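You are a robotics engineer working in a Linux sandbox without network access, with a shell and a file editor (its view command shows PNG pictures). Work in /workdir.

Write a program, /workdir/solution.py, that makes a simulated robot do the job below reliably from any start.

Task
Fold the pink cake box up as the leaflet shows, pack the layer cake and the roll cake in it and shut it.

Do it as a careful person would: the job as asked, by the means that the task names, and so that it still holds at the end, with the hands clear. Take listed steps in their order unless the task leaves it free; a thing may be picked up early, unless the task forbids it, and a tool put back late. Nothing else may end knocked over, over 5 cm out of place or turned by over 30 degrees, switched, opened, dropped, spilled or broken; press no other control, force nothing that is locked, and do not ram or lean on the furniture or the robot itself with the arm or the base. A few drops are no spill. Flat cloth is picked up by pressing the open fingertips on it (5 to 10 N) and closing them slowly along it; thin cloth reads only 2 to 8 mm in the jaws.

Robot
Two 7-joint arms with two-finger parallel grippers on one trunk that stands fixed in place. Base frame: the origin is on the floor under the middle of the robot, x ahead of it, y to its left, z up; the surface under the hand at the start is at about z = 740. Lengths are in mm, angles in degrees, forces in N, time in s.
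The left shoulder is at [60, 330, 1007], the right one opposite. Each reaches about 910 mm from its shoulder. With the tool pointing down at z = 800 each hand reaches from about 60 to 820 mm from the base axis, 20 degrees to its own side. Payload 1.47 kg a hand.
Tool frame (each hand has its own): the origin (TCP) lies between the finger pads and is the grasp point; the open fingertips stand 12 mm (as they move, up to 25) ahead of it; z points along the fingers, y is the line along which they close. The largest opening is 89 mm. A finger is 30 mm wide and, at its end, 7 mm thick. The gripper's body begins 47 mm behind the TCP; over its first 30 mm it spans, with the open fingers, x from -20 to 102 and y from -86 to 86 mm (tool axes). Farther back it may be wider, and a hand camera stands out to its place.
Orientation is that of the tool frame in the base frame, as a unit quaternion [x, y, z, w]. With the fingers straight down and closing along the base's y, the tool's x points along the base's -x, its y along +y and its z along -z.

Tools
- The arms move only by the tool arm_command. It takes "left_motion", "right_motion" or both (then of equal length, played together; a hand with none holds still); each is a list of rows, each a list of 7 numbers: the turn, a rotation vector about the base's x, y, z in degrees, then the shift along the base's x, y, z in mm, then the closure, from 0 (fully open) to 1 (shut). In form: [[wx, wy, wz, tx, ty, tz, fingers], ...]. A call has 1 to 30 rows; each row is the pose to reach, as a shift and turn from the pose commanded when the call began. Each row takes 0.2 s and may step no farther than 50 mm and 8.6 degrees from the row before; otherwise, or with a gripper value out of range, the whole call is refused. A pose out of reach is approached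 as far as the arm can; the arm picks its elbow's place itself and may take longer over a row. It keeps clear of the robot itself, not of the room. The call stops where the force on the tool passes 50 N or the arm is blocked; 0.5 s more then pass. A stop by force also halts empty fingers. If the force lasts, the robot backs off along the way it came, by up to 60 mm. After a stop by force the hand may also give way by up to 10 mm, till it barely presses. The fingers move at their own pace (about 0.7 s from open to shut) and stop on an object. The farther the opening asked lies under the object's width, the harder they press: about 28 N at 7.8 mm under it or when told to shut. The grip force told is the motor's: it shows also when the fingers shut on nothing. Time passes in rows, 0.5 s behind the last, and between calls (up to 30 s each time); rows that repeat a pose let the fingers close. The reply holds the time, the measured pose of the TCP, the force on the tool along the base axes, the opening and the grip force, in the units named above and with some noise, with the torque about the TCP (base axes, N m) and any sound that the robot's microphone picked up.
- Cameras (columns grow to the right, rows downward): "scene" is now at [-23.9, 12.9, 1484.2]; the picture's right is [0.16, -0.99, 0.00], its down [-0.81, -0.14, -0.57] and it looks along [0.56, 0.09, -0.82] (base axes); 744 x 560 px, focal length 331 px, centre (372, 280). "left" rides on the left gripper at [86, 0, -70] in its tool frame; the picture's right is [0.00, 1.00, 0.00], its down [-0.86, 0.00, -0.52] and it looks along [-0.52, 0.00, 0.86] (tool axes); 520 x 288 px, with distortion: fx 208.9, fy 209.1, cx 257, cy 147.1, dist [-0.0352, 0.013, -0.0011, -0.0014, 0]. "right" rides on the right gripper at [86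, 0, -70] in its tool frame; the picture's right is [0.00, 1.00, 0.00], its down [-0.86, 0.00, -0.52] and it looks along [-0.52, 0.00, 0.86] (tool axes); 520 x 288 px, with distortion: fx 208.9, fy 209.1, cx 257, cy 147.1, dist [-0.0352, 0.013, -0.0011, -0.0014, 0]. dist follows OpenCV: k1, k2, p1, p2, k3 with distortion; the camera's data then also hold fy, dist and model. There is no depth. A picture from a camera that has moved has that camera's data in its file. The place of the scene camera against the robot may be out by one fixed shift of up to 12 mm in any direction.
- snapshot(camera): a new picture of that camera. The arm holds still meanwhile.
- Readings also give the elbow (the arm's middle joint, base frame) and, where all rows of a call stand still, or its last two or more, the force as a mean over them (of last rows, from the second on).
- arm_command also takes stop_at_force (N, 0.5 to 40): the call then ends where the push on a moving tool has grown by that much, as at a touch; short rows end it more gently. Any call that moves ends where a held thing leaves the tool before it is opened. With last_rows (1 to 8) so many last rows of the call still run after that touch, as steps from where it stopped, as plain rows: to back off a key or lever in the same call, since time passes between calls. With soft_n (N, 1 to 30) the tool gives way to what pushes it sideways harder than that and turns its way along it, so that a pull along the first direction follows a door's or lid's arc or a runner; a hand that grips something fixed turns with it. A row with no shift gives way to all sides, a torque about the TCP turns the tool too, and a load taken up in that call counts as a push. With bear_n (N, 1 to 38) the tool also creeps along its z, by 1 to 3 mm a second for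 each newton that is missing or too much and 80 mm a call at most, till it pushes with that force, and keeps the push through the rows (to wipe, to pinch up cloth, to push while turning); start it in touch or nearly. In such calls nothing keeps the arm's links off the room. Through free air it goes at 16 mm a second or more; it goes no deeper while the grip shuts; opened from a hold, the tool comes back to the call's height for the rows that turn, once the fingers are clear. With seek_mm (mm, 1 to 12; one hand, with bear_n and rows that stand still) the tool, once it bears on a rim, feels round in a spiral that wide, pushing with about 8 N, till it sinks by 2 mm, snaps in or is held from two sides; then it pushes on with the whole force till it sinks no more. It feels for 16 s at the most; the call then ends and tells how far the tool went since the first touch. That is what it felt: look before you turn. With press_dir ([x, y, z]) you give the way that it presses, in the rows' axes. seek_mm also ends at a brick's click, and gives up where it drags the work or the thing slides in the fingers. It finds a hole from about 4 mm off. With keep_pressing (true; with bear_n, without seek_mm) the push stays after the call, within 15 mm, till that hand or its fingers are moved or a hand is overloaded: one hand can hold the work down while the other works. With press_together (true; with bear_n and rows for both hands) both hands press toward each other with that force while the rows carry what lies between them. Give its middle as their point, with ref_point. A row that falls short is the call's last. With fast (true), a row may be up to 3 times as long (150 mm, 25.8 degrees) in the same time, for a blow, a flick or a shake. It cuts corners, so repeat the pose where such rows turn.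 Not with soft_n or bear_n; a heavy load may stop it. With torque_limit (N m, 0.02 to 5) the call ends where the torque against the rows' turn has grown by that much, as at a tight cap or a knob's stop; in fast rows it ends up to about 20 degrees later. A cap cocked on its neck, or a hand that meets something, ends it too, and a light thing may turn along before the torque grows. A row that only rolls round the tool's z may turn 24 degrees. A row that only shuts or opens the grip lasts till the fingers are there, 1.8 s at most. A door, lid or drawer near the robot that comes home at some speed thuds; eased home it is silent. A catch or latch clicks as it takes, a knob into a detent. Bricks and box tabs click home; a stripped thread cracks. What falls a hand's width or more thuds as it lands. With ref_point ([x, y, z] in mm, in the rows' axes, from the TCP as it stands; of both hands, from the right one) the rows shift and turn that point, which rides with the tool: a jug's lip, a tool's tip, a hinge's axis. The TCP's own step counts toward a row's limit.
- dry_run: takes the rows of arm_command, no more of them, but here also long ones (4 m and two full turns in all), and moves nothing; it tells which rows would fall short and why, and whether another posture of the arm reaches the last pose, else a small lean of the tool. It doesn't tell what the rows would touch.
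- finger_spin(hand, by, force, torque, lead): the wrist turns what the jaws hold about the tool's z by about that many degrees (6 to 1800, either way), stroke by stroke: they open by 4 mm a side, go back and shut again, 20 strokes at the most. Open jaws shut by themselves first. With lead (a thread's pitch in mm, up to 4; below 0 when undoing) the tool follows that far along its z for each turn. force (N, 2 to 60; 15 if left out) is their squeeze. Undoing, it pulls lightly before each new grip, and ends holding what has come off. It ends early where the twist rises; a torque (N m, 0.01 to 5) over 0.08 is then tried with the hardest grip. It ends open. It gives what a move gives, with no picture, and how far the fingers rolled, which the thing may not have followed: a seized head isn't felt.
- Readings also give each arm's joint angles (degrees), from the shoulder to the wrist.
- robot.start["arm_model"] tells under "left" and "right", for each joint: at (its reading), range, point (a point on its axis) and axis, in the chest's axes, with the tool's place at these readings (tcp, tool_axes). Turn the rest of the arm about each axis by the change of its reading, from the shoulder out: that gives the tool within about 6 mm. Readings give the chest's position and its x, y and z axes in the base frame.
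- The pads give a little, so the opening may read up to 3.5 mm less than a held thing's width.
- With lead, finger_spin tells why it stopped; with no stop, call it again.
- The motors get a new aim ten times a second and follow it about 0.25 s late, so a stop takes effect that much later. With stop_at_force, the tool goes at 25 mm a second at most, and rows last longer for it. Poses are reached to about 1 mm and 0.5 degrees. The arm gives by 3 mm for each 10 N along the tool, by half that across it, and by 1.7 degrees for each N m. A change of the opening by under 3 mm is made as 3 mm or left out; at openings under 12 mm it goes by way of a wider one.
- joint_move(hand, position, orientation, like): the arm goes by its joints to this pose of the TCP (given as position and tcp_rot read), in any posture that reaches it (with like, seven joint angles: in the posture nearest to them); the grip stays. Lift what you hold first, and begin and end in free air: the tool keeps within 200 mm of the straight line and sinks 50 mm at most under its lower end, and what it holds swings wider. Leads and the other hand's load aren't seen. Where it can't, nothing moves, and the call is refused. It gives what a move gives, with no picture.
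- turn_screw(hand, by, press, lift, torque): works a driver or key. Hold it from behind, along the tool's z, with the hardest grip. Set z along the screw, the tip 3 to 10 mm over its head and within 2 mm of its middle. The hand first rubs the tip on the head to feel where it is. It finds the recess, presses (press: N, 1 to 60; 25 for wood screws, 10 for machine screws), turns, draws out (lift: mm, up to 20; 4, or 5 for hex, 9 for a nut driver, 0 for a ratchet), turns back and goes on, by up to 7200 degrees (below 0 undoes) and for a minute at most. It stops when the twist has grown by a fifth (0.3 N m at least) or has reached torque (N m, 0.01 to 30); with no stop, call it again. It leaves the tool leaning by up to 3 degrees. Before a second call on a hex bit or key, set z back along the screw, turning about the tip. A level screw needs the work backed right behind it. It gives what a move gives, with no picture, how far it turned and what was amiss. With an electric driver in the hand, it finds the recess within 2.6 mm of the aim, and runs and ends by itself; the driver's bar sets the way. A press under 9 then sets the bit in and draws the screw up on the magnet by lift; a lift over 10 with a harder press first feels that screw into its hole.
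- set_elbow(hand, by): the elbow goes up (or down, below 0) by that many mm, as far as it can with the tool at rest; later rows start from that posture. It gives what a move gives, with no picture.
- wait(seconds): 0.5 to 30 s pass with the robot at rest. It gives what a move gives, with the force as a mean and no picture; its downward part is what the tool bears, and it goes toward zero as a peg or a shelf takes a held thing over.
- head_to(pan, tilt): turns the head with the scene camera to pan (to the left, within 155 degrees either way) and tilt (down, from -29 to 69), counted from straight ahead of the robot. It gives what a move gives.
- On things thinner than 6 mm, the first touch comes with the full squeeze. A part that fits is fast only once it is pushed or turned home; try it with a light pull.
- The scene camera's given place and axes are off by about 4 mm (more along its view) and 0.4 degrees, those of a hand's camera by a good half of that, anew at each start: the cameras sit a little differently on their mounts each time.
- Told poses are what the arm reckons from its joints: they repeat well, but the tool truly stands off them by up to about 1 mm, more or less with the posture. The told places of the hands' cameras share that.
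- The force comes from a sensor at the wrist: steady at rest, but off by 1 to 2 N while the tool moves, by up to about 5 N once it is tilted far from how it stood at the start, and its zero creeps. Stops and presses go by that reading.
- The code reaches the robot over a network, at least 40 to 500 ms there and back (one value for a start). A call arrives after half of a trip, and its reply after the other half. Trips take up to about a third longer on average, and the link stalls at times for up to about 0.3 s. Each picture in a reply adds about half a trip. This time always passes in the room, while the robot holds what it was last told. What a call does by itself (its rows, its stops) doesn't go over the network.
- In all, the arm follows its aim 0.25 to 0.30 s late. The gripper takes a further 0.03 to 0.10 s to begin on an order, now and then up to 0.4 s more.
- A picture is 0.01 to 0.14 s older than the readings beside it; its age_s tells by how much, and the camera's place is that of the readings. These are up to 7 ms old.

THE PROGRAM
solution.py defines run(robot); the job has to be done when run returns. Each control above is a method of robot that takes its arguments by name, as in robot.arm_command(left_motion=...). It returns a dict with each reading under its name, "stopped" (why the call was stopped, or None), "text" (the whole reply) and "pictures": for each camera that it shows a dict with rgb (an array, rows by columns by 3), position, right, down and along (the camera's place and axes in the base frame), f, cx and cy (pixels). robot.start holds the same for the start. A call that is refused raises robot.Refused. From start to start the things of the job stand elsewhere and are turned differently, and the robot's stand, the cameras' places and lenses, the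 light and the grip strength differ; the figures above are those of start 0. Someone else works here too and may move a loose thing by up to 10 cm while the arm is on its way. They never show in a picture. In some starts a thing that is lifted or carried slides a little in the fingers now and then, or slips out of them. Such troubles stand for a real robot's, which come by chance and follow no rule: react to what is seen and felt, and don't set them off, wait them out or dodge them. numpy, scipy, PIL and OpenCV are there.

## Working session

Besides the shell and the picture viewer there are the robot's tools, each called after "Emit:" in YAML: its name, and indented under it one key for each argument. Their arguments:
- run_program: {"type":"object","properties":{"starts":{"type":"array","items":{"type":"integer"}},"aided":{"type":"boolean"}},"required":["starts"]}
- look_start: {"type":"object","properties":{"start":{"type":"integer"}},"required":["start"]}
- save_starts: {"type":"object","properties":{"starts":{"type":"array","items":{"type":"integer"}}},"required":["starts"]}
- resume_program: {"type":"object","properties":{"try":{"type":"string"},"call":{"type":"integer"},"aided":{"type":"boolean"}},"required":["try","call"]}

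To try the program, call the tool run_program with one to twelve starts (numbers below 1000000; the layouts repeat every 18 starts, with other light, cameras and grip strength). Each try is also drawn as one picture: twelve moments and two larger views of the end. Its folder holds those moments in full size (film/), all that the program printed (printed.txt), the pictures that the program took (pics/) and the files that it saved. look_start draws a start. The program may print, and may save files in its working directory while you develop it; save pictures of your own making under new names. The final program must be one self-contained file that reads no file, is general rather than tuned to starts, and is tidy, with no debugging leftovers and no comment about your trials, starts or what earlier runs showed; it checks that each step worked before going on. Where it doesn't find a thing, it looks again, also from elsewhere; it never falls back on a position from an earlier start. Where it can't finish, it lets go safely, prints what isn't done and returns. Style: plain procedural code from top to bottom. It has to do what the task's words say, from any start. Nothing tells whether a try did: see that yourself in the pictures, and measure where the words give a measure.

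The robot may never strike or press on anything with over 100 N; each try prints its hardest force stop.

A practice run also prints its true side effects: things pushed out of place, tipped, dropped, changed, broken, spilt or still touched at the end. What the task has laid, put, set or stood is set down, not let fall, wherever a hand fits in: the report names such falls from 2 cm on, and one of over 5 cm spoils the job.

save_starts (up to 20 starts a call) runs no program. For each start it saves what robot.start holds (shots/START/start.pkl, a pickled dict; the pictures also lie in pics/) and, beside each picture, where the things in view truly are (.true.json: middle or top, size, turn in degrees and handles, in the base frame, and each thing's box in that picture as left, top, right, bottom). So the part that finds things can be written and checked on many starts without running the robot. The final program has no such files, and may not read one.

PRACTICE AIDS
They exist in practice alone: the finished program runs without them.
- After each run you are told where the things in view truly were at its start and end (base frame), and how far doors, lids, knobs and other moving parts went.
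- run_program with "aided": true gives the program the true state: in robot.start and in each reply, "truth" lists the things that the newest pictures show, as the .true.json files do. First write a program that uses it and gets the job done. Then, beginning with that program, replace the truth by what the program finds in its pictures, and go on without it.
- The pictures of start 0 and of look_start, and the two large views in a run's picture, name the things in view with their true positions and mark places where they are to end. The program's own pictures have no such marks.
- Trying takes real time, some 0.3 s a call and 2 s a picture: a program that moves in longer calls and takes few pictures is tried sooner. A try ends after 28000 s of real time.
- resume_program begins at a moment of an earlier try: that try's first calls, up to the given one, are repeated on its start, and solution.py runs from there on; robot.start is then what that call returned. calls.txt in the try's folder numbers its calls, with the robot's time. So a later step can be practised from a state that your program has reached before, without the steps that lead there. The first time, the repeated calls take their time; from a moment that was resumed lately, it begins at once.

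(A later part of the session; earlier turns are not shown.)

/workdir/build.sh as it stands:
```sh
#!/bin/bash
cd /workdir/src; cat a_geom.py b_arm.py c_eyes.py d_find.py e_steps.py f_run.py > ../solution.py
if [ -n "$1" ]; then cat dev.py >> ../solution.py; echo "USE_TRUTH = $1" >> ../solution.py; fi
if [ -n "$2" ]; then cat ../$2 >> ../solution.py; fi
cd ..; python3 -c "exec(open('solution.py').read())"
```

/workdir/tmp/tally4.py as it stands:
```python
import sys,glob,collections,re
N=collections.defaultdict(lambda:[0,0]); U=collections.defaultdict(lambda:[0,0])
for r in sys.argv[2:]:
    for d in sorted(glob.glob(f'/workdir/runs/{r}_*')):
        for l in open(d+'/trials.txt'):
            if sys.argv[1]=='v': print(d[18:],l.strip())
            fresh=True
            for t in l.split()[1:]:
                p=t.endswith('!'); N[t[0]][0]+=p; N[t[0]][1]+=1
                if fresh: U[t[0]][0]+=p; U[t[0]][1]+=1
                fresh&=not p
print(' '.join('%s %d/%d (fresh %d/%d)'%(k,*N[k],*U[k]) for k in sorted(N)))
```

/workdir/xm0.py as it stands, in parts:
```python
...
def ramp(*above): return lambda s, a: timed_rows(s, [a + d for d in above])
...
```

```bash
cd /workdir && cat src/f_run.py; cat xm0.py; python3 tmp/tally4.py v 168 | head -80
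```

```text
# ---------------------------------------------------------------- the job

def attempt(what, step, arguments, done, expected=(), tries=3):
    """Does a step, looks at the box and does the step again until done() holds."""
    state['task'] = what
    for _ in range(tries):
        try:
            step(*arguments)
            park(*HAND)
        except (RuntimeError, state['robot'].Refused) as trouble:
            print('Trouble while trying to %s: %s' % (what, trouble))
            retreat()
        look(expected)
        if done():
            return
    raise RuntimeError('it did not work in %d tries' % tries)


def folded(name, least, most=180):
    return least <= state['folds'].get(name, 0) <= most


def near(pose, mm, degrees):
    return bool(np.all(np.abs(state['pose'] - pose) <= (*np.broadcast_to(mm, 2), degrees)))


def juts_out():
    return 17 < overhang(lifting_place()) < max(32, state['edge'] - 215)


def ears_folded(s):
    """Seen from the robot the front ear lies before other card, so the hand's camera checks that it doesn't stick out."""
    front, back = HAND[s] + ' front ear', HAND[s] + ' back ear'
    state['folds'][front] = 0
    sticks_out = box_in(photograph(HAND[s]), {front: 92}, 16, 0)[1][front] < 42
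    state['folds'][front] = 0 if sticks_out else 92
    return not sticks_out and folded(back, 70, 125)


def lay_out():
    """Finds everything, frees the blank and drags it until its front wall overhangs the table."""
    call('head_to', pan=0, tilt=57)
    stand_aside()
    look(span=280, swing_by=90)
    attempt('measure the blank', survey, (), lambda: 'edge' in state)
    state['boards'] = {name: find_cake(name) for name in CAKE_HEIGHT}
    for name in CAKE_HEIGHT:
        def clear():
            return gap(placed(BLANK, state['pose']), state['boards'][name], BOARD_SIZE) > -4
        if not clear():
            attempt('push the board off the blank', uncover, (name,), clear)
    if not juts_out():
        attempt('drag the blank to the edge', drag, (), juts_out, tries=10)


def fold_box():
    attempt('raise the front wall', raise_front, (), lambda: folded('front', 60, 110), {'front': 83})
    pose = roomy_pose([state['edge'] + 2], 0, 90, hands=area(232, 365, 0, 262))
    attempt('lift the lid', lift_lid, (pose,), lambda: folded('back', 22), {'back': 34, 'lid': 0})
    pose = roomy_pose(np.maximum(state['edge'] + 72, np.arange(360, 421, 10)), 0, 12, area(-65, 65, -216, 216),
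                      np.vstack([area(-124, 120, -312, 312), area(-92, 72, -396, 396), area(232, 300, 50, 200)]))
    attempt('move the box off the edge', move_box, (pose,), lambda: near(pose, 20, 5), {'back': 34})
    attempt('raise the back wall', raise_back, (), lambda: folded('back', 72, 100), {'back': 81, 'lid': 0})
    for s, side in HAND.items():
        ears = {side + ' front ear': 92, side + ' back ear': 90}
        attempt('fold the %s ears' % side, fold_ears, (s,), lambda: ears_folded(s),
                {**ears, 'back': 75, 'front': 68})
    attempt('straighten the front wall', move_box, (pose,), lambda: near(pose, 20, 5), {'front': 87, 'back': 75})
    for s, side in HAND.items():
        wall = {side + ' outer': 90, side + ' top': 90, side + ' inner': 90, side + ' front ear': 90, side + ' back ear': 90}
        attempt('fold the %s wall' % side, fold_side, (s,),
                lambda: s in state['walled'] and folded(side + ' outer', 80), {**wall, 'back': 89})
    pose = roomy_pose([max(state['edge'] + 115, 450)], 0, 60, area(-65, 80, -140, 140), area(-130, 120, -200, 200))
    attempt('move the box back', move_box, (pose,), lambda: near(pose, 20, 5), {'back': 89})
    attempt('fold the tuck flap', fold_tuck, (), lambda: folded('tuck', 30), {'tuck': 49, 'back': 87, 'lid': 0})
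    for s, side in HAND.items():
        attempt('fold the %s wing' % side, fold_wing, (s,), lambda: folded(side + ' wing', 87),
                {side + ' wing': 90, 'back': 84, 'lid': -2})


def packed(name, least_u, most_u):
    """Whether the cake lies across the box, with its middle within these bounds."""
    x, y, yaw = state['pose']
    seen = cake_in(photograph('scene'), name, vec(x, y, TABLE + 2, yaw + 90), (64, 40))
    if seen is None:
        return False
    state['packed'][name] = seen
    u, v = in_box_frame(seen)
    return least_u < u < most_u and abs(v) < 26 and abs((seen[3] - yaw) % 180 - 90) < 20


def lid_shut():
    """Seen from above a lid that stands ajar looks shut, so a hand's camera checks from the side."""
    path(1, [((-22, 230, 50), lean(0, 0, 55))], hold=2)
    view = photograph('left')
    view['card'] += 0.25  # The near wall lies in the hand's shade.
    park(1)

    def folds(lid):
        return {**state['folds'], 'lid': lid, 'tuck': np.interp(lid, (62, 72), (55, 90))}
    fits = [fit(view, 'card', lambda numbers: box_faces(numbers[:3], folds(numbers[3])), (*state['pose'], lid),
                (4, 4, 1, 6), vec(2, 2, 2, 0.5)) for lid in (90, 75, 50, 20)]
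    numbers, _, filled = max(fits, key=lambda found: found[1])
    state['folds'] = folds(numbers[3])
    look()
    return filled > BOX_SEEN and folded('lid', 85)


def pack_and_shut():
    for s, name, direction, distance in state['pushes'][::-1]:
        if distance > 25:
            attempt('push the board back', push_board, (s, name, -direction, distance), lambda: True)
    attempt('pack the layer cake', pack, ('layer cake', -10), lambda: packed('layer cake', -45, 52), tries=5)
    attempt('push the layer cake back', push_cake_back, ('layer cake',), lambda: packed('layer cake', 34, 52))
    attempt('pack the roll cake', pack, ('roll cake', -19), lambda: packed('roll cake', -45, 5), tries=5)
    attempt('shut the lid', shut_lid, (), lid_shut, {'lid': 85, 'tuck': 90, 'back': 90}, tries=5)


def run(robot):
    state.clear()
    state.update(robot=robot, reading=robot.start, task='find the things', pose=vec(480, 0, 0), folds={},
                 correction=np.zeros(4), pushes=[], walled=set(), woods={}, packed={})
    for s in HAND:
        state[s] = (*measured(s), 89)
    try:
        lay_out()
        fold_box()
        pack_and_shut()
        print('The box is folded, packed and shut.')
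    except (RuntimeError, robot.Refused) as trouble:
        print('Not done: could not %s (%s); the steps after it are left undone.' % (state['task'], trouble))
        retreat()
import os
def lay_out(): call('head_to', pan=0, tilt=57); stand_aside()
def fold_box(): pass
def run(robot):
    _run(Spy(robot))
    stand_aside(); call('head_to', pan=150, tilt=-20); photograph('scene'); photograph('left'); photograph('right')
def cake_true(name):
    t = state['reading']['truth']; t = t.get('things', t) if isinstance(t, dict) else t
    return next(x for x in t if x['name'] == name)
def settle(s, n=3):
    F = np.mean([_call('wait', seconds=0.5)[HAND[s] + '_gripper_force'] for _ in range(n)])
    return reading(s, 'gripper_width'), F
def timed_rows(s, openings):
    n = len(openings)
    r = _call('arm_command', **{HAND[s] + '_motion': [[0, 0, 0, 0, 0, 0, 1 - o / 89] for o in openings],
                                HAND[-s] + '_motion': [[0, 0, 0, 0, 0, 6 * ((n - i + 1) % 2), 1] for i in range(n)]})
def ramp(*above): return lambda s, a: timed_rows(s, [a + d for d in above])
def series(s, name, ways, rounds):
    rng = np.random.default_rng(int.from_bytes(os.urandom(4), 'little')); out, level, a, tune = [], 5.3, 33, False
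    photograph('scene'); T = TRUE[name]
    play({s: [waypoint(vec(*T[:2], 110), down(s * ((s * T[3] + 135) % 180 - 135)), 64, (0, 0, 0))]}, hold=2); photograph(HAND[s])
    todo = list(np.concatenate([rng.permutation(list(ways)) for _ in range(rounds)]))
    while todo and a > 21:
        k = 'v' if tune else todo.pop()
        call('wait', seconds=0.5); c = cake_true(name); yaw = s * ((s * c['yaw'] + 135) % 180 - 135)
        p, R, _ = waypoint(vec(*c['centre'][:2], 12 + TIPS_ABOVE_FOOT[name]) + turn(yaw) @ vec(0, rng.uniform(-1, 1), 0), down(yaw + rng.uniform(-1, 1)), 40, (0, 0, 0))
        play({s: [(p, R, 54)]}, hold=1, mm=20); play({s: [(p, R, 47)]}, hold=2)
        (ramp(4, 3, 2, 1, 0, 0, 0) if tune else ways[k])(s, a); settle(s, 2); w, F = settle(s, 4); resync(s); resync(-s)
        shift(s, vec(0, 0, 0), 54, hold=1)
        pulse = not tune and F < 0.62 * level; out.append('%s%d:%.1f/%.1f%s' % (k, a, w, F, '!' * int(pulse)))
        if tune:
            if F > 4.6: tune, level = False, F
            else: a -= 1 if F > 3.3 else 2
        elif pulse: tune = True; a -= 2
        else:
            level += 0.3 * (F - level)
            if level < 4.3: a -= 1; level += 1.2
    open('trials.txt', 'a').write(name[0] + ' ' + ' '.join(out) + '\n')
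    shift(s, vec(0, 0, 80), 56)
def pack_and_shut():
    for s, name in ((1, 'layer cake'), (-1, 'roll cake')): series(s, name, WAYS, ROUNDS)
start11 l D33:33.9/5.5 N33:34.3/5.4 Z33:33.9/1.4! v31:31.6/3.6 v30:30.8/5.1 V30:31.2/4.5 T30:30.4/5.5 M30:31.2/4.2 V30:30.8/5.1 M30:31.6/3.6 Z30:31.2/4.4 T30:30.8/5.6 N30:30.8/0.9! v28:28.1/1.1 v26:26.9/2.3 v24:25.0/5.0 D24:25.4/4.1 Z24:25.4/1.4! v22:22.6/4.9 V22:22.6/4.9 M22:23.0/3.3 D22:22.6/2.1!
start11 r D33:34.7/5.0 V33:32.8/3.2! v31:32.0/4.7 N31:32.0/4.2 T31:32.0/4.1 M31:33.1/3.3 Z30:31.2/6.2 T30:31.2/6.0 D30:31.6/4.6 M30:32.0/4.3 Z30:31.2/6.0 V30:31.2/5.8 N30:30.8/4.8 T30:31.6/4.3 V30:31.2/5.1 N30:31.2/4.8 D30:30.8/4.9 M30:31.6/4.4 Z30:30.0/7.6 V30:30.8/5.0 N30:30.8/2.5! v28:28.9/4.8 Z28:29.2/4.1 M28:28.9/5.0 T28:27.7/7.8 D28:28.9/2.2! v26:26.9/4.7 T26:26.9/3.1 V25:26.1/4.6 D25:26.5/4.0 Z25:26.1/2.9! v23:24.6/5.8 N23:24.6/4.8 M23:24.2/5.4 Z23:25.0/4.4 V23:24.2/5.3 M23:25.0/4.2 T23:24.2/3.2 D23:24.2/3.5 N22:23.0/5.0
start12 l Z33:34.0/0.8! v31:31.7/3.2 v29:30.0/5.6 N29:30.4/5.4 D29:29.7/2.1! v27:27.7/4.8 T27:26.7/2.5! v25:25.7/4.3 v24:25.1/5.2 M24:25.7/2.7! v22:23.1/8.0 V22:23.8/8.2 N22:23.8/6.7 T22:23.1/5.0 Z22:22.4/7.5 V22:23.1/5.4 D22:22.4/3.8!
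start12 r D33:34.0/3.0! v31:31.7/2.5 v29:29.7/5.0 M29:30.4/4.0 Z29:28.7/7.2 T29:30.0/2.2! v27:28.1/2.8 v25:26.4/6.0 V25:26.4/5.7 N25:26.4/5.4 M25:26.4/5.6 Z25:25.1/4.3 N25:26.1/3.0! v23:24.4/6.1 T23:24.4/5.8 D23:24.8/5.1 V23:24.4/6.2 D23:24.4/5.0 M23:24.1/5.3 Z23:23.1/4.3 T23:24.1/3.3 V23:23.8/4.2 N23:24.1/3.2 V22:22.8/4.9 N22:22.8/5.3 T22:23.1/3.6 D22:22.4/3.9 Z22:22.8/3.6
start217 l T33:34.5/6.0 M33:34.8/1.2! v31:31.9/4.2 v30:31.6/5.2 N30:31.3/5.9 V30:31.6/4.7 D30:30.7/1.8! v28:28.7/3.8 v27:28.1/4.7 Z27:28.7/2.2! v25:26.1/5.9 D25:25.5/1.7! v23:24.1/4.9 V23:24.1/4.6 T23:24.1/5.0 Z23:24.4/3.3 N23:24.1/4.1 M23:24.4/3.5 N22:23.5/4.9 Z22:23.2/5.4 M22:24.1/2.9!
start217 r Z33:33.9/1.9! v31:31.9/4.3 v30:31.6/4.7 M30:30.7/2.1! v28:29.3/4.1 v27:28.7/4.7 T27:28.7/4.9 D27:28.4/5.0 V27:28.7/5.0 N27:28.1/3.3 N27:27.5/3.8 M26:28.1/2.9! v24:26.1/6.8 Z24:26.7/4.5 V24:26.1/6.7 T24:26.1/6.5 D24:25.5/6.7 Z24:26.7/4.5 D24:25.5/6.8 T24:25.5/7.0 M24:26.4/4.9 V24:25.5/7.0 N24:25.5/7.2 N24:25.5/6.8 M24:26.7/4.2 T24:25.5/7.4 D24:26.1/5.8 Z24:26.4/5.5 V24:26.1/6.5 D24:25.5/6.9 Z24:26.1/5.8 T24:26.1/6.4 N24:26.1/6.4 M24:26.4/5.5 V24:26.1/6.5 N24:26.1/6.6 T24:25.5/7.2 Z24:26.1/4.2 M24:26.1/4.5 V24:25.5/5.2 D24:25.5/4.9
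start355 l Z33:34.3/6.2 N33:34.3/6.1 V33:34.3/5.5 M33:35.3/3.7 D33:34.8/4.5 T33:34.1/5.2 M33:34.8/4.2 T33:34.8/4.6 D33:34.3/5.6 Z33:34.3/5.0 N33:34.3/4.8 V33:34.3/4.7 N33:34.3/4.8 M33:35.3/4.0 T33:34.1/5.9 V33:34.3/5.0 Z33:34.1/5.7 D33:34.3/4.8 Z33:34.3/5.1 T33:34.1/5.7 M33:34.8/4.3 V33:34.3/5.1 D33:34.1/5.6 N33:34.1/5.5 D33:34.8/4.4 M33:34.3/4.5 N33:33.1/3.4 T33:33.1/1.2! v31:31.7/2.5 v29:30.0/4.8 Z29:30.5/3.9 V29:29.5/4.9 N29:30.5/4.2 D29:29.5/5.0 M29:30.5/3.9 T29:30.0/4.0 Z28:29.5/4.8 V28:29.3/5.4
start355 r Z33:34.3/5.8 M33:35.5/3.8 V33:32.9/2.7! v31:31.7/4.2 v30:31.7/4.1 v29:30.7/5.7 D29:30.7/5.5 N29:30.5/6.2 T29:30.5/6.0 N29:30.7/5.6 Z29:30.7/5.4 V29:30.7/5.8 M29:31.2/4.7 D29:30.5/6.0 T29:30.5/6.3 M29:31.7/4.3 Z29:29.5/7.8 V29:30.7/5.6 D29:30.5/6.7 T29:30.5/6.4 N29:30.7/5.4 V29:30.5/6.0 Z29:30.5/6.3 T29:30.5/6.0 N29:30.7/5.7 M29:31.2/4.6 D29:30.5/6.1 D29:30.5/6.6 T29:30.5/6.2 M29:31.2/4.8 Z29:30.7/5.2 V29:30.0/2.6! v27:28.3/5.2 N27:28.3/5.3 Z27:28.3/5.7 T27:28.1/5.8 M27:29.3/4.2 N27:28.1/5.8 D27:28.8/4.4 V27:28.3/5.5
start357 l M33:34.1/2.0! v31:31.6/4.4 v30:31.3/5.0 Z30:30.4/6.7 V30:30.4/2.1! v28:28.8/4.1 v27:27.9/5.5 N27:27.6/1.8! v25:25.7/4.0 v24:24.8/5.5 D24:25.7/4.2 T24:23.9/3.7 D24:24.5/2.1! v22:22.9/4.5
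start357 r M33:34.1/4.6 T33:34.4/3.9 V33:33.5/2.0! v31:31.6/4.0 v30:30.7/4.9 N30:30.7/5.0 Z30:31.3/4.2 D30:30.7/1.2! v28:28.5/3.8 v27:27.9/4.4 v26:27.3/5.7 V26:27.3/5.7 N26:27.3/5.8 M26:26.7/3.2! v24:25.1/6.1 Z24:25.7/2.9! v22:23.6/6.6 D22:23.6/6.7 T22:23.6/6.8 D22:23.6/7.3 N22:23.6/6.6 V22:23.6/7.6 M22:23.9/3.5!
start6 l M33:34.3/1.2! v31:31.6/1.1 v29:29.2/3.6 v28:27.5/2.1 v26:25.5/4.7 N26:26.9/2.6! v24:25.2/4.0 v23:24.1/6.7 Z23:24.8/3.5!
start6 r V33:33.3/0.8! v31:31.3/2.3 v29:29.2/1.4 v27:27.2/3.9 v26:27.2/3.8 v25:25.2/3.4 v24:24.8/3.1 v22:23.1/5.8 D22:22.4/1.8!
D 10/41 (fresh 1/8) M 9/39 (fresh 3/10) N 5/40 (fresh 0/6) T 3/37 (fresh 1/7) V 6/40 (fresh 4/8) Z 8/40 (fresh 3/8) v 0/65 (fresh 0/0)
```

```bash
cd /workdir; tail -12 solution.py; grep -n "WAYS\|ROUNDS" x*.py | tail -12
```

```text
            else: a -= 1 if F > 3.3 else 2
        elif pulse: tune = True; a -= 2
        else:
            level += 0.3 * (F - level)
            if level < 4.3: a -= 1; level += 1.2
    open('trials.txt', 'a').write(name[0] + ' ' + ' '.join(out) + '\n')
    shift(s, vec(0, 0, 80), 56)
def pack_and_shut():
    for s, name in ((1, 'layer cake'), (-1, 'roll cake')): series(s, name, WAYS, ROUNDS)
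WAYS = dict(D=ramp(0, 0, 0, 0, 0, 0, 0), T=ramp(0.3, 0.2, 0.1, 0, -0.1, -0.2, -0.3), Z=ramp(0, 0, 1, 1, 0, 0, 1),
            M=ramp(2, 2, 1, 1, 1, 1, 1), N=ramp(2, 2, 1, 0, 0, 0, 0), V=ramp(4, 3, 2, 1, 0, 0, 0))
ROUNDS = 6
xf0.py:36:ROUNDS, BY = 7, 9.4
xf0.py:38:    for s, name in ((1, 'layer cake'), (-1, 'roll cake')): series(s, name, WAYS, ROUNDS, BY)
xg.py:6:WAYS = dict(centred=(0, 0, 50), off3=(3, 0, 50), near=(0, 0, 43), far=(0, 0, 75), yaw6=(0, 6, 52), off9=(9, 0, 64))
xg.py:9:    goal = at_cake(s, name, depth); out = {k: '' for k in WAYS}; p, R = goal(-depth); play({s: [(p, R, 64)]}, hold=2, mm=25)
xg.py:12:      for k, (off, yaw, frm) in WAYS.items():
xh0.py:36:    for s, name, depth in ((1, 'layer cake', 28), (-1, 'roll cake', 24)): series(s, name, depth, WAYS[s], ROUNDS)
xi0.py:39:    for s, name, depth in ((1, 'layer cake', 28), (-1, 'roll cake', 24)): series(s, name, depth, WAYS, ROUNDS)
xj0.py:36:    for s, name, depth in ((1, 'layer cake', 28), (-1, 'roll cake', 24)): series(s, name, depth, WAYS[s], ROUNDS)
xl0.py:33:    for s, name in ((1, 'layer cake'), (-1, 'roll cake')): series(s, name, WAYS[s], ROUNDS)
xm0.py:41:    for s, name in ((1, 'layer cake'), (-1, 'roll cake')): series(s, name, WAYS, ROUNDS)
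```

```bash
cd /workdir && cat > tmp/ways169.py <<'EOF'
WAYS = dict(T=ramp(0.3, 0.2, 0.1, 0, -0.1, -0.2, -0.3), V=ramp(4, 3, 2, 1, 0, 0, 0), W=ramp(4, 3, 2, 1, 0.2, 0.1, 0, -0.1, -0.2, -0.3))
ROUNDS = 10
EOF
cat xm0.py tmp/ways169.py > xm1.py && ./build.sh False xm1.py && tail -4 solution.py; cat tmp/tally4.py
```

```text
def pack_and_shut():
    for s, name in ((1, 'layer cake'), (-1, 'roll cake')): series(s, name, WAYS, ROUNDS)
WAYS = dict(T=ramp(0.3, 0.2, 0.1, 0, -0.1, -0.2, -0.3), V=ramp(4, 3, 2, 1, 0, 0, 0), W=ramp(4, 3, 2, 1, 0.2, 0.1, 0, -0.1, -0.2, -0.3))
ROUNDS = 10
import sys,glob,collections,re
N=collections.defaultdict(lambda:[0,0]); U=collections.defaultdict(lambda:[0,0])
for r in sys.argv[2:]:
    for d in sorted(glob.glob(f'/workdir/runs/{r}_*')):
        for l in open(d+'/trials.txt'):
            if sys.argv[1]=='v': print(d[18:],l.strip())
            fresh=True
            for t in l.split()[1:]:
                p=t.endswith('!'); N[t[0]][0]+=p; N[t[0]][1]+=1
                if fresh: U[t[0]][0]+=p; U[t[0]][1]+=1
                fresh&=not p
print(' '.join('%s %d/%d (fresh %d/%d)'%(k,*N[k],*U[k]) for k in sorted(N)))
```

Emit:
run_program:
  starts: [4,6,11,12,217,355,357]
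  aided: true

```text
start 4: the program ran to its end; ended at 1131 s after 732 calls; force stops 0; side effects: layer cake broken; roll cake broken; picture: runs/169_start4/film.png
truly, at the start (base frame, mm): pink cake box middle [562.0, -28.0, 741.0], turned -108.0 degrees; layer cake middle [671.0, 388.0, 769.0], turned -150.0 degrees; pink cake box inside top [566.0, -29.0, 742.0], turned -108.0 degrees; roll cake middle [711.0, -298.0, 769.0], turned -155.0 degrees; pink cake box left front ear middle [513.0, 116.0, 741.0], turned to -0.0 degrees (shut 90.0, open 0.0); pink cake box front wall middle [474.0, 1.0, 741.0], turned to 0.0 degrees (shut 90.0, open 0.0); pink cake box left outer wall middle [601.0, 91.0, 741.0], turned to 0.0 degrees (shut 90.0, open 0.0); pink cake box left wall top middle [610.0, 121.0, 741.0], turned to 0.0 degrees (shut 90.0, open 0.0); pink cake box left inner wall middle [620.0, 150.0, 741.0], turned to 0.0 degrees (shut 90.0, open 0.0); pink cake box right front ear middle [438.0, -115.0, 741.0], turned to -0.0 degrees (shut 90.0, open 0.0); pink cake box left back ear middle [686.0, 60.0, 741.0], turned to 0.0 degrees (shut 90.0, open 0.0); pink cake box back wall middle [650.0, -57.0, 741.0], turned to -0.0 degrees (shut 90.0, open 0.0); pink cake box right outer wall middle [523.0, -147.0, 741.0], turned to 0.0 degrees (shut 90.0, open 0.0); pink cake box right wall top middle [513.0, -176.0, 741.0], turned to 0.0 degrees (shut 90.0, open 0.0); black work board middle [671.0, 388.0, 746.0], turned -150.0 degrees
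truly, at the end (base frame, mm): pink cake box right front ear middle [438.0, -115.0, 741.0], turned to -0.0 degrees (shut 90.0, open 0.0)
truly, parts that move: pink cake box left front ear turns from 90 (shut) to 0 (open) degrees: -0 at the start, -0 to -0 on the way, -0 at the end; pink cake box front wall turns from 90 (shut) to 0 (open) degrees: 0 at the start, 0 to 0 on the way, 0 at the end; pink cake box left outer wall turns from 90 (shut) to 0 (open) degrees: 0 at the start, 0 to 0 on the way, 0 at the end; pink cake box left wall top turns from 90 (shut) to 0 (open) degrees: 0 at the start, 0 to 0 on the way, 0 at the end; pink cake box left inner wall turns from 90 (shut) to 0 (open) degrees: 0 at the start, 0 to 0 on the way, 0 at the end; pink cake box right front ear turns from 90 (shut) to 0 (open) degrees: -0 at the start, -0 to -0 on the way, -0 at the end; pink cake box left back ear turns from 90 (shut) to 0 (open) degrees: 0 at the start, 0 to 0 on the way, 0 at the end; pink cake box back wall turns from 90 (shut) to 0 (open) degrees: -0 at the start, -0 to -0 on the way, -0 at the end
The box is folded, packed and shut.

start 6: the program ran to its end; ended at 478 s after 314 calls; force stops 0; side effects: layer cake broken; roll cake broken; picture: runs/169_start6/film.png
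truly, at the start (base frame, mm): pink cake box middle [547.0, 90.0, 741.0], turned -106.0 degrees; layer cake middle [638.0, 435.0, 769.0], turned -50.0 degrees; pink cake box inside top [550.0, 88.0, 742.0], turned -106.0 degrees; roll cake middle [618.0, -220.0, 769.0], turned -93.0 degrees; pink cake box right inner wall middle [495.0, -90.0, 741.0], turned to 0.0 degrees (shut 90.0, open 0.0); pink cake box right wall top middle [503.0, -61.0, 741.0], turned to 0.0 degrees (shut 90.0, open 0.0); pink cake box left front ear middle [493.0, 232.0, 741.0], turned to -0.0 degrees (shut 90.0, open 0.0); pink cake box right outer wall middle [512.0, -31.0, 741.0], turned to 0.0 degrees (shut 90.0, open 0.0); pink cake box right front ear middle [425.0, -2.0, 741.0], turned to -0.0 degrees (shut 90.0, open 0.0); pink cake box left inner wall middle [598.0, 269.0, 741.0], turned to 0.0 degrees (shut 90.0, open 0.0); pink cake box left wall top middle [590.0, 240.0, 741.0], turned to 0.0 degrees (shut 90.0, open 0.0); pink cake box left outer wall middle [581.0, 210.0, 741.0], turned to 0.0 degrees (shut 90.0, open 0.0); red work board middle [618.0, -220.0, 746.0], turned -93.0 degrees; pink cake box right back ear middle [600.0, -53.0, 741.0], turned to 0.0 degrees (shut 90.0, open 0.0); black work board middle [638.0, 435.0, 746.0], turned -50.0 degrees; pink cake box front wall middle [458.0, 115.0, 741.0], turned to 0.0 degrees (shut 90.0, open 0.0)
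truly, at the end (base frame, mm): 
truly, parts that move: pink cake box right inner wall turns from 90 (shut) to 0 (open) degrees: 0 at the start, 0 to 0 on the way, 0 at the end; pink cake box right wall top turns from 90 (shut) to 0 (open) degrees: 0 at the start, 0 to 0 on the way, 0 at the end; pink cake box left front ear turns from 90 (shut) to 0 (open) degrees: -0 at the start, -0 to -0 on the way, -0 at the end; pink cake box right outer wall turns from 90 (shut) to 0 (open) degrees: 0 at the start, 0 to 0 on the way, 0 at the end; pink cake box right front ear turns from 90 (shut) to 0 (open) degrees: -0 at the start, -0 to -0 on the way, -0 at the end; pink cake box left inner wall turns from 90 (shut) to 0 (open) degrees: 0 at the start, 0 to 0 on the way, 0 at the end; pink cake box left wall top turns from 90 (shut) to 0 (open) degrees: 0 at the start, 0 to 0 on the way, 0 at the end; pink cake box left outer wall turns from 90 (shut) to 0 (open) degrees: 0 at the start, 0 to 0 on the way, 0 at the end
The box is folded, packed and shut.

start 11: the program ran to its end; ended at 544 s after 435 calls; force stops 0; side effects: layer cake broken; roll cake broken; picture: runs/169_start11/film.png
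truly, at the start (base frame, mm): pink cake box middle [448.0, -61.0, 741.0], turned -58.0 degrees; layer cake middle [550.0, 293.0, 769.0], turned 99.0 degrees; pink cake box inside top [451.0, -59.0, 742.0], turned -58.0 degrees; roll cake middle [561.0, -373.0, 769.0], turned 14.0 degrees; pink cake box left back ear middle [461.0, 91.0, 741.0], turned to 0.0 degrees (shut 90.0, open 0.0); pink cake box left lid wing middle [548.0, 131.0, 741.0], turned to 0.0 degrees (shut 90.0, open 0.0); pink cake box left outer wall middle [382.0, 45.0, 741.0], turned to 0.0 degrees (shut 90.0, open 0.0); pink cake box right front ear middle [435.0, -212.0, 741.0], turned to -0.0 degrees (shut 90.0, open 0.0); pink cake box left wall top middle [365.0, 72.0, 741.0], turned to 0.0 degrees (shut 90.0, open 0.0); pink cake box back wall middle [526.0, -12.0, 741.0], turned to -0.0 degrees (shut 90.0, open 0.0); pink cake box left inner wall middle [349.0, 98.0, 741.0], turned to 0.0 degrees (shut 90.0, open 0.0); pink cake box lid middle [604.0, 37.0, 741.0], turned to 0.0 degrees (shut 90.0, open 0.0); pink cake box right inner wall middle [547.0, -219.0, 741.0], turned to 0.0 degrees (shut 90.0, open 0.0); pink cake box right wall top middle [530.0, -193.0, 741.0], turned to 0.0 degrees (shut 90.0, open 0.0); pink cake box right outer wall middle [514.0, -167.0, 741.0], turned to 0.0 degrees (shut 90.0, open 0.0); red work board middle [561.0, -373.0, 746.0], turned 14.0 degrees
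truly, at the end (base frame, mm): pink cake box middle [448.0, -61.0, 741.0], turned -58.0 degrees; pink cake box right front ear middle [435.0, -212.0, 741.0], turned to -0.0 degrees (shut 90.0, open 0.0); pink cake box front wall middle [369.0, -109.0, 741.0], turned to 0.0 degrees (shut 90.0, open 0.0); pink cake box left inner wall middle [349.0, 98.0, 741.0], turned to 0.0 degrees (shut 90.0, open 0.0)
truly, parts that move: pink cake box left back ear turns from 90 (shut) to 0 (open) degrees: 0 at the start, 0 to 0 on the way, 0 at the end; pink cake box left lid wing turns from 90 (shut) to 0 (open) degrees: 0 at the start, 0 to 0 on the way, 0 at the end; pink cake box left outer wall turns from 90 (shut) to 0 (open) degrees: 0 at the start, 0 to 0 on the way, 0 at the end; pink cake box right front ear turns from 90 (shut) to 0 (open) degrees: -0 at the start, -0 to -0 on the way, -0 at the end; pink cake box left wall top turns from 90 (shut) to 0 (open) degrees: 0 at the start, 0 to 0 on the way, 0 at the end; pink cake box back wall turns from 90 (shut) to 0 (open) degrees: -0 at the start, -0 to -0 on the way, -0 at the end; pink cake box left inner wall turns from 90 (shut) to 0 (open) degrees: 0 at the start, 0 to 0 on the way, 0 at the end; pink cake box lid turns from 90 (shut) to 0 (open) degrees: 0 at the start, 0 to 0 on the way, 0 at the end
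The box is folded, packed and shut.

start 12: the program ran to its end; ended at 807 s after 600 calls; force stops 0; side effects: layer cake broken; roll cake broken; picture: runs/169_start12/film.png
truly, at the start (base frame, mm): pink cake box middle [494.0, 118.0, 741.0], turned -109.0 degrees; layer cake middle [633.0, 423.0, 769.0], turned -23.0 degrees; pink cake box inside top [498.0, 117.0, 742.0], turned -109.0 degrees; roll cake middle [572.0, -272.0, 769.0], turned -15.0 degrees; pink cake box right inner wall middle [434.0, -59.0, 741.0], turned to 0.0 degrees (shut 90.0, open 0.0); pink cake box left front ear middle [446.0, 262.0, 741.0], turned to -0.0 degrees (shut 90.0, open 0.0); pink cake box right wall top middle [444.0, -30.0, 741.0], turned to 0.0 degrees (shut 90.0, open 0.0); pink cake box right outer wall middle [454.0, 0.0, 741.0], turned to 0.0 degrees (shut 90.0, open 0.0); pink cake box left inner wall middle [554.0, 295.0, 741.0], turned to 0.0 degrees (shut 90.0, open 0.0); pink cake box left wall top middle [544.0, 266.0, 741.0], turned to 0.0 degrees (shut 90.0, open 0.0); pink cake box right back ear middle [542.0, -26.0, 741.0], turned to 0.0 degrees (shut 90.0, open 0.0); pink cake box left outer wall middle [534.0, 237.0, 741.0], turned to 0.0 degrees (shut 90.0, open 0.0); red work board middle [572.0, -272.0, 746.0], turned -15.0 degrees; pink cake box right front ear middle [369.0, 32.0, 741.0], turned to -0.0 degrees (shut 90.0, open 0.0); pink cake box front wall middle [407.0, 147.0, 741.0], turned to 0.0 degrees (shut 90.0, open 0.0); pink cake box right lid wing middle [636.0, -45.0, 741.0], turned to 0.0 degrees (shut 90.0, open 0.0)
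truly, at the end (base frame, mm): pink cake box middle [494.0, 118.0, 741.0], turned -109.0 degrees; pink cake box left front ear middle [446.0, 262.0, 741.0], turned to -0.0 degrees (shut 90.0, open 0.0); pink cake box front wall middle [407.0, 147.0, 741.0], turned to 0.0 degrees (shut 90.0, open 0.0)
truly, parts that move: pink cake box right inner wall turns from 90 (shut) to 0 (open) degrees: 0 at the start, 0 to 0 on the way, 0 at the end; pink cake box left front ear turns from 90 (shut) to 0 (open) degrees: -0 at the start, -0 to -0 on the way, -0 at the end; pink cake box right wall top turns from 90 (shut) to 0 (open) degrees: 0 at the start, 0 to 0 on the way, 0 at the end; pink cake box right outer wall turns from 90 (shut) to 0 (open) degrees: 0 at the start, 0 to 0 on the way, 0 at the end; pink cake box left inner wall turns from 90 (shut) to 0 (open) degrees: 0 at the start, 0 to 0 on the way, 0 at the end; pink cake box left wall top turns from 90 (shut) to 0 (open) degrees: 0 at the start, 0 to 0 on the way, 0 at the end; pink cake box right back ear turns from 90 (shut) to 0 (open) degrees: 0 at the start, 0 to 0 on the way, 0 at the end; pink cake box left outer wall turns from 90 (shut) to 0 (open) degrees: 0 at the start, 0 to 0 on the way, 0 at the end
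The box is folded, packed and shut.

start 217: the program ran to its end; ended at 966 s after 776 calls; force stops 0; side effects: layer cake broken; roll cake broken; picture: runs/169_start217/film.png
truly, at the start (base frame, mm): pink cake box middle [550.0, -13.0, 741.0], turned -92.0 degrees; layer cake middle [731.0, 365.0, 769.0], turned -19.0 degrees; pink cake box inside top [554.0, -13.0, 742.0], turned -92.0 degrees; roll cake middle [679.0, -310.0, 769.0], turned -159.0 degrees; pink cake box right front ear middle [454.0, -131.0, 741.0], turned to -0.0 degrees (shut 90.0, open 0.0); pink cake box right inner wall middle [542.0, -200.0, 741.0], turned to 0.0 degrees (shut 90.0, open 0.0); pink cake box right wall top middle [544.0, -169.0, 741.0], turned to 0.0 degrees (shut 90.0, open 0.0); pink cake box right outer wall middle [545.0, -138.0, 741.0], turned to 0.0 degrees (shut 90.0, open 0.0); pink cake box front wall middle [458.0, -9.0, 741.0], turned to 0.0 degrees (shut 90.0, open 0.0); pink cake box right back ear middle [636.0, -138.0, 741.0], turned to 0.0 degrees (shut 90.0, open 0.0); red work board middle [679.0, -310.0, 746.0], turned -159.0 degrees
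truly, at the end (base frame, mm): 
truly, parts that move: pink cake box right front ear turns from 90 (shut) to 0 (open) degrees: -0 at the start, -0 to -0 on the way, -0 at the end; pink cake box right inner wall turns from 90 (shut) to 0 (open) degrees: 0 at the start, 0 to 0 on the way, 0 at the end; pink cake box right wall top turns from 90 (shut) to 0 (open) degrees: 0 at the start, 0 to 0 on the way, 0 at the end; pink cake box right outer wall turns from 90 (shut) to 0 (open) degrees: 0 at the start, 0 to 0 on the way, 0 at the end; pink cake box front wall turns from 90 (shut) to 0 (open) degrees: 0 at the start, 0 to 0 on the way, 0 at the end; pink cake box right back ear turns from 90 (shut) to 0 (open) degrees: 0 at the start, 0 to 0 on the way, 0 at the end; pink cake box left front ear turns from 90 (shut) to 0 (open) degrees: -0 at the start, -0 to -0 on the way, -0 at the end; pink cake box left inner wall turns from 90 (shut) to 0 (open) degrees: 0 at the start, 0 to 0 on the way, 0 at the end
The box is folded, packed and shut.

start 355: the program ran to its end; ended at 1028 s after 710 calls; force stops 0; side effects: roll cake broken; picture: runs/169_start355/film.png
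truly, at the start (base frame, mm): pink cake box middle [447.0, -61.0, 741.0], turned -110.0 degrees; layer cake middle [680.0, 242.0, 769.0], turned -165.0 degrees; pink cake box inside top [451.0, -63.0, 742.0], turned -110.0 degrees; roll cake middle [637.0, -284.0, 771.0], turned 15.0 degrees; pink cake box right back ear middle [491.0, -207.0, 741.0], turned to -0.0 degrees (shut 90.0, open 0.0); pink cake box right inner wall middle [383.0, -237.0, 741.0], turned to 0.0 degrees (shut 90.0, open 0.0); pink cake box right wall top middle [394.0, -208.0, 741.0], turned to 0.0 degrees (shut 90.0, open 0.0); pink cake box right lid wing middle [585.0, -228.0, 741.0], turned to -0.1 degrees (shut 90.0, open 0.0); pink cake box right outer wall middle [404.0, -179.0, 741.0], turned to -0.0 degrees (shut 90.0, open 0.0); red work board middle [637.0, -284.0, 747.0], turned 14.0 degrees; pink cake box back wall middle [534.0, -93.0, 741.0], turned to 0.0 degrees (shut 90.0, open 0.0); pink cake box right front ear middle [320.0, -144.0, 741.0], turned to -0.0 degrees (shut 90.0, open 0.0); pink cake box lid middle [620.0, -124.0, 741.0], turned to -0.0 degrees (shut 90.0, open 0.0); pink cake box tuck flap middle [703.0, -154.0, 741.0], turned to 0.0 degrees (shut 90.0, open 0.0); pink cake box front wall middle [360.0, -30.0, 741.0], turned to 0.0 degrees (shut 90.0, open 0.0); pink cake box left lid wing middle [660.0, -22.0, 741.0], turned to -0.0 degrees (shut 90.0, open 0.0)
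truly, at the end (base frame, mm): pink cake box middle [447.0, -61.0, 741.0], turned -110.0 degrees; pink cake box right inner wall middle [383.0, -237.0, 741.0], turned to 0.0 degrees (shut 90.0, open 0.0); pink cake box right wall top middle [394.0, -208.0, 741.0], turned to -0.0 degrees (shut 90.0, open 0.0); pink cake box right outer wall middle [404.0, -179.0, 741.0], turned to -0.0 degrees (shut 90.0, open 0.0); pink cake box right front ear middle [320.0, -144.0, 741.0], turned to -0.0 degrees (shut 90.0, open 0.0); pink cake box left front ear middle [403.0, 84.0, 741.0], turned to -0.0 degrees (shut 90.0, open 0.0)
truly, parts that move: pink cake box right back ear turns from 90 (shut) to 0 (open) degrees: -0 at the start, -0 to -0 on the way, -0 at the end; pink cake box right inner wall turns from 90 (shut) to 0 (open) degrees: 0 at the start, 0 to 0 on the way, 0 at the end; pink cake box right wall top turns from 90 (shut) to 0 (open) degrees: 0 at the start, 0 to 0 on the way, -0 at the end; pink cake box right lid wing turns from 90 (shut) to 0 (open) degrees: -0.1 at the start, -0.1 to -0.1 on the way, -0.1 at the end; pink cake box right outer wall turns from 90 (shut) to 0 (open) degrees: -0 at the start, -0 to -0 on the way, -0 at the end; pink cake box back wall turns from 90 (shut) to 0 (open) degrees: 0 at the start, 0 to 0.1 on the way, 0.1 at the end; pink cake box right front ear turns from 90 (shut) to 0 (open) degrees: -0 at the start, -0 to -0 on the way, -0 at the end; pink cake box lid turns from 90 (shut) to 0 (open) degrees: -0 at the start, -0.2 to -0 on the way, -0.2 at the end
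The box is folded, packed and shut.

start 357: the program ran to its end; ended at 924 s after 699 calls; force stops 0; side effects: layer cake broken; roll cake broken; picture: runs/169_start357/film.png
truly, at the start (base frame, mm): pink cake box middle [395.0, -30.0, 741.0], turned -79.0 degrees; layer cake middle [528.0, 333.0, 769.0], turned 39.0 degrees; pink cake box inside top [399.0, -29.0, 742.0], turned -79.0 degrees; roll cake middle [599.0, -320.0, 769.0], turned 43.0 degrees; pink cake box right outer wall middle [420.0, -152.0, 741.0], turned to 0.0 degrees (shut 90.0, open 0.0); pink cake box right wall top middle [426.0, -183.0, 741.0], turned to 0.0 degrees (shut 90.0, open 0.0); pink cake box left back ear middle [460.0, 108.0, 741.0], turned to 0.0 degrees (shut 90.0, open 0.0); black work board middle [528.0, 333.0, 746.0], turned 39.0 degrees; pink cake box right inner wall middle [432.0, -213.0, 741.0], turned to 0.0 degrees (shut 90.0, open 0.0); pink cake box left lid wing middle [556.0, 114.0, 741.0], turned to 0.0 degrees (shut 90.0, open 0.0); pink cake box right back ear middle [508.0, -131.0, 741.0], turned to 0.0 degrees (shut 90.0, open 0.0); pink cake box left inner wall middle [358.0, 154.0, 741.0], turned to 0.0 degrees (shut 90.0, open 0.0); pink cake box right front ear middle [330.0, -167.0, 741.0], turned to -0.0 degrees (shut 90.0, open 0.0); pink cake box left wall top middle [364.0, 123.0, 741.0], turned to 0.0 degrees (shut 90.0, open 0.0); pink cake box left outer wall middle [370.0, 93.0, 741.0], turned to 0.0 degrees (shut 90.0, open 0.0); pink cake box back wall middle [486.0, -11.0, 741.0], turned to -0.0 degrees (shut 90.0, open 0.0)
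truly, at the end (base frame, mm): pink cake box middle [395.0, -30.0, 741.0], turned -79.0 degrees; pink cake box right inner wall middle [432.0, -213.0, 741.0], turned to 0.0 degrees (shut 90.0, open 0.0); pink cake box right front ear middle [330.0, -167.0, 741.0], turned to -0.0 degrees (shut 90.0, open 0.0); pink cake box right wall top middle [426.0, -183.0, 741.0], turned to 0.0 degrees (shut 90.0, open 0.0); pink cake box left inner wall middle [358.0, 154.0, 741.0], turned to 0.0 degrees (shut 90.0, open 0.0); pink cake box right outer wall middle [420.0, -152.0, 741.0], turned to 0.0 degrees (shut 90.0, open 0.0); pink cake box left wall top middle [364.0, 123.0, 741.0], turned to 0.0 degrees (shut 90.0, open 0.0); pink cake box left outer wall middle [370.0, 93.0, 741.0], turned to 0.0 degrees (shut 90.0, open 0.0)
truly, parts that move: pink cake box right outer wall turns from 90 (shut) to 0 (open) degrees: 0 at the start, 0 to 0 on the way, 0 at the end; pink cake box right wall top turns from 90 (shut) to 0 (open) degrees: 0 at the start, 0 to 0 on the way, 0 at the end; pink cake box left back ear turns from 90 (shut) to 0 (open) degrees: 0 at the start, 0 to 0 on the way, 0 at the end; pink cake box right inner wall turns from 90 (shut) to 0 (open) degrees: 0 at the start, 0 to 0 on the way, 0 at the end; pink cake box left lid wing turns from 90 (shut) to 0 (open) degrees: 0 at the start, 0 to 0 on the way, 0 at the end; pink cake box right back ear turns from 90 (shut) to 0 (open) degrees: 0 at the start, 0 to 0 on the way, 0 at the end; pink cake box left inner wall turns from 90 (shut) to 0 (open) degrees: 0 at the start, 0 to 0 on the way, 0 at the end; pink cake box right front ear turns from 90 (shut) to 0 (open) degrees: -0 at the start, -0 to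 -0 on the way, -0 at the end
The box is folded, packed and shut.
```

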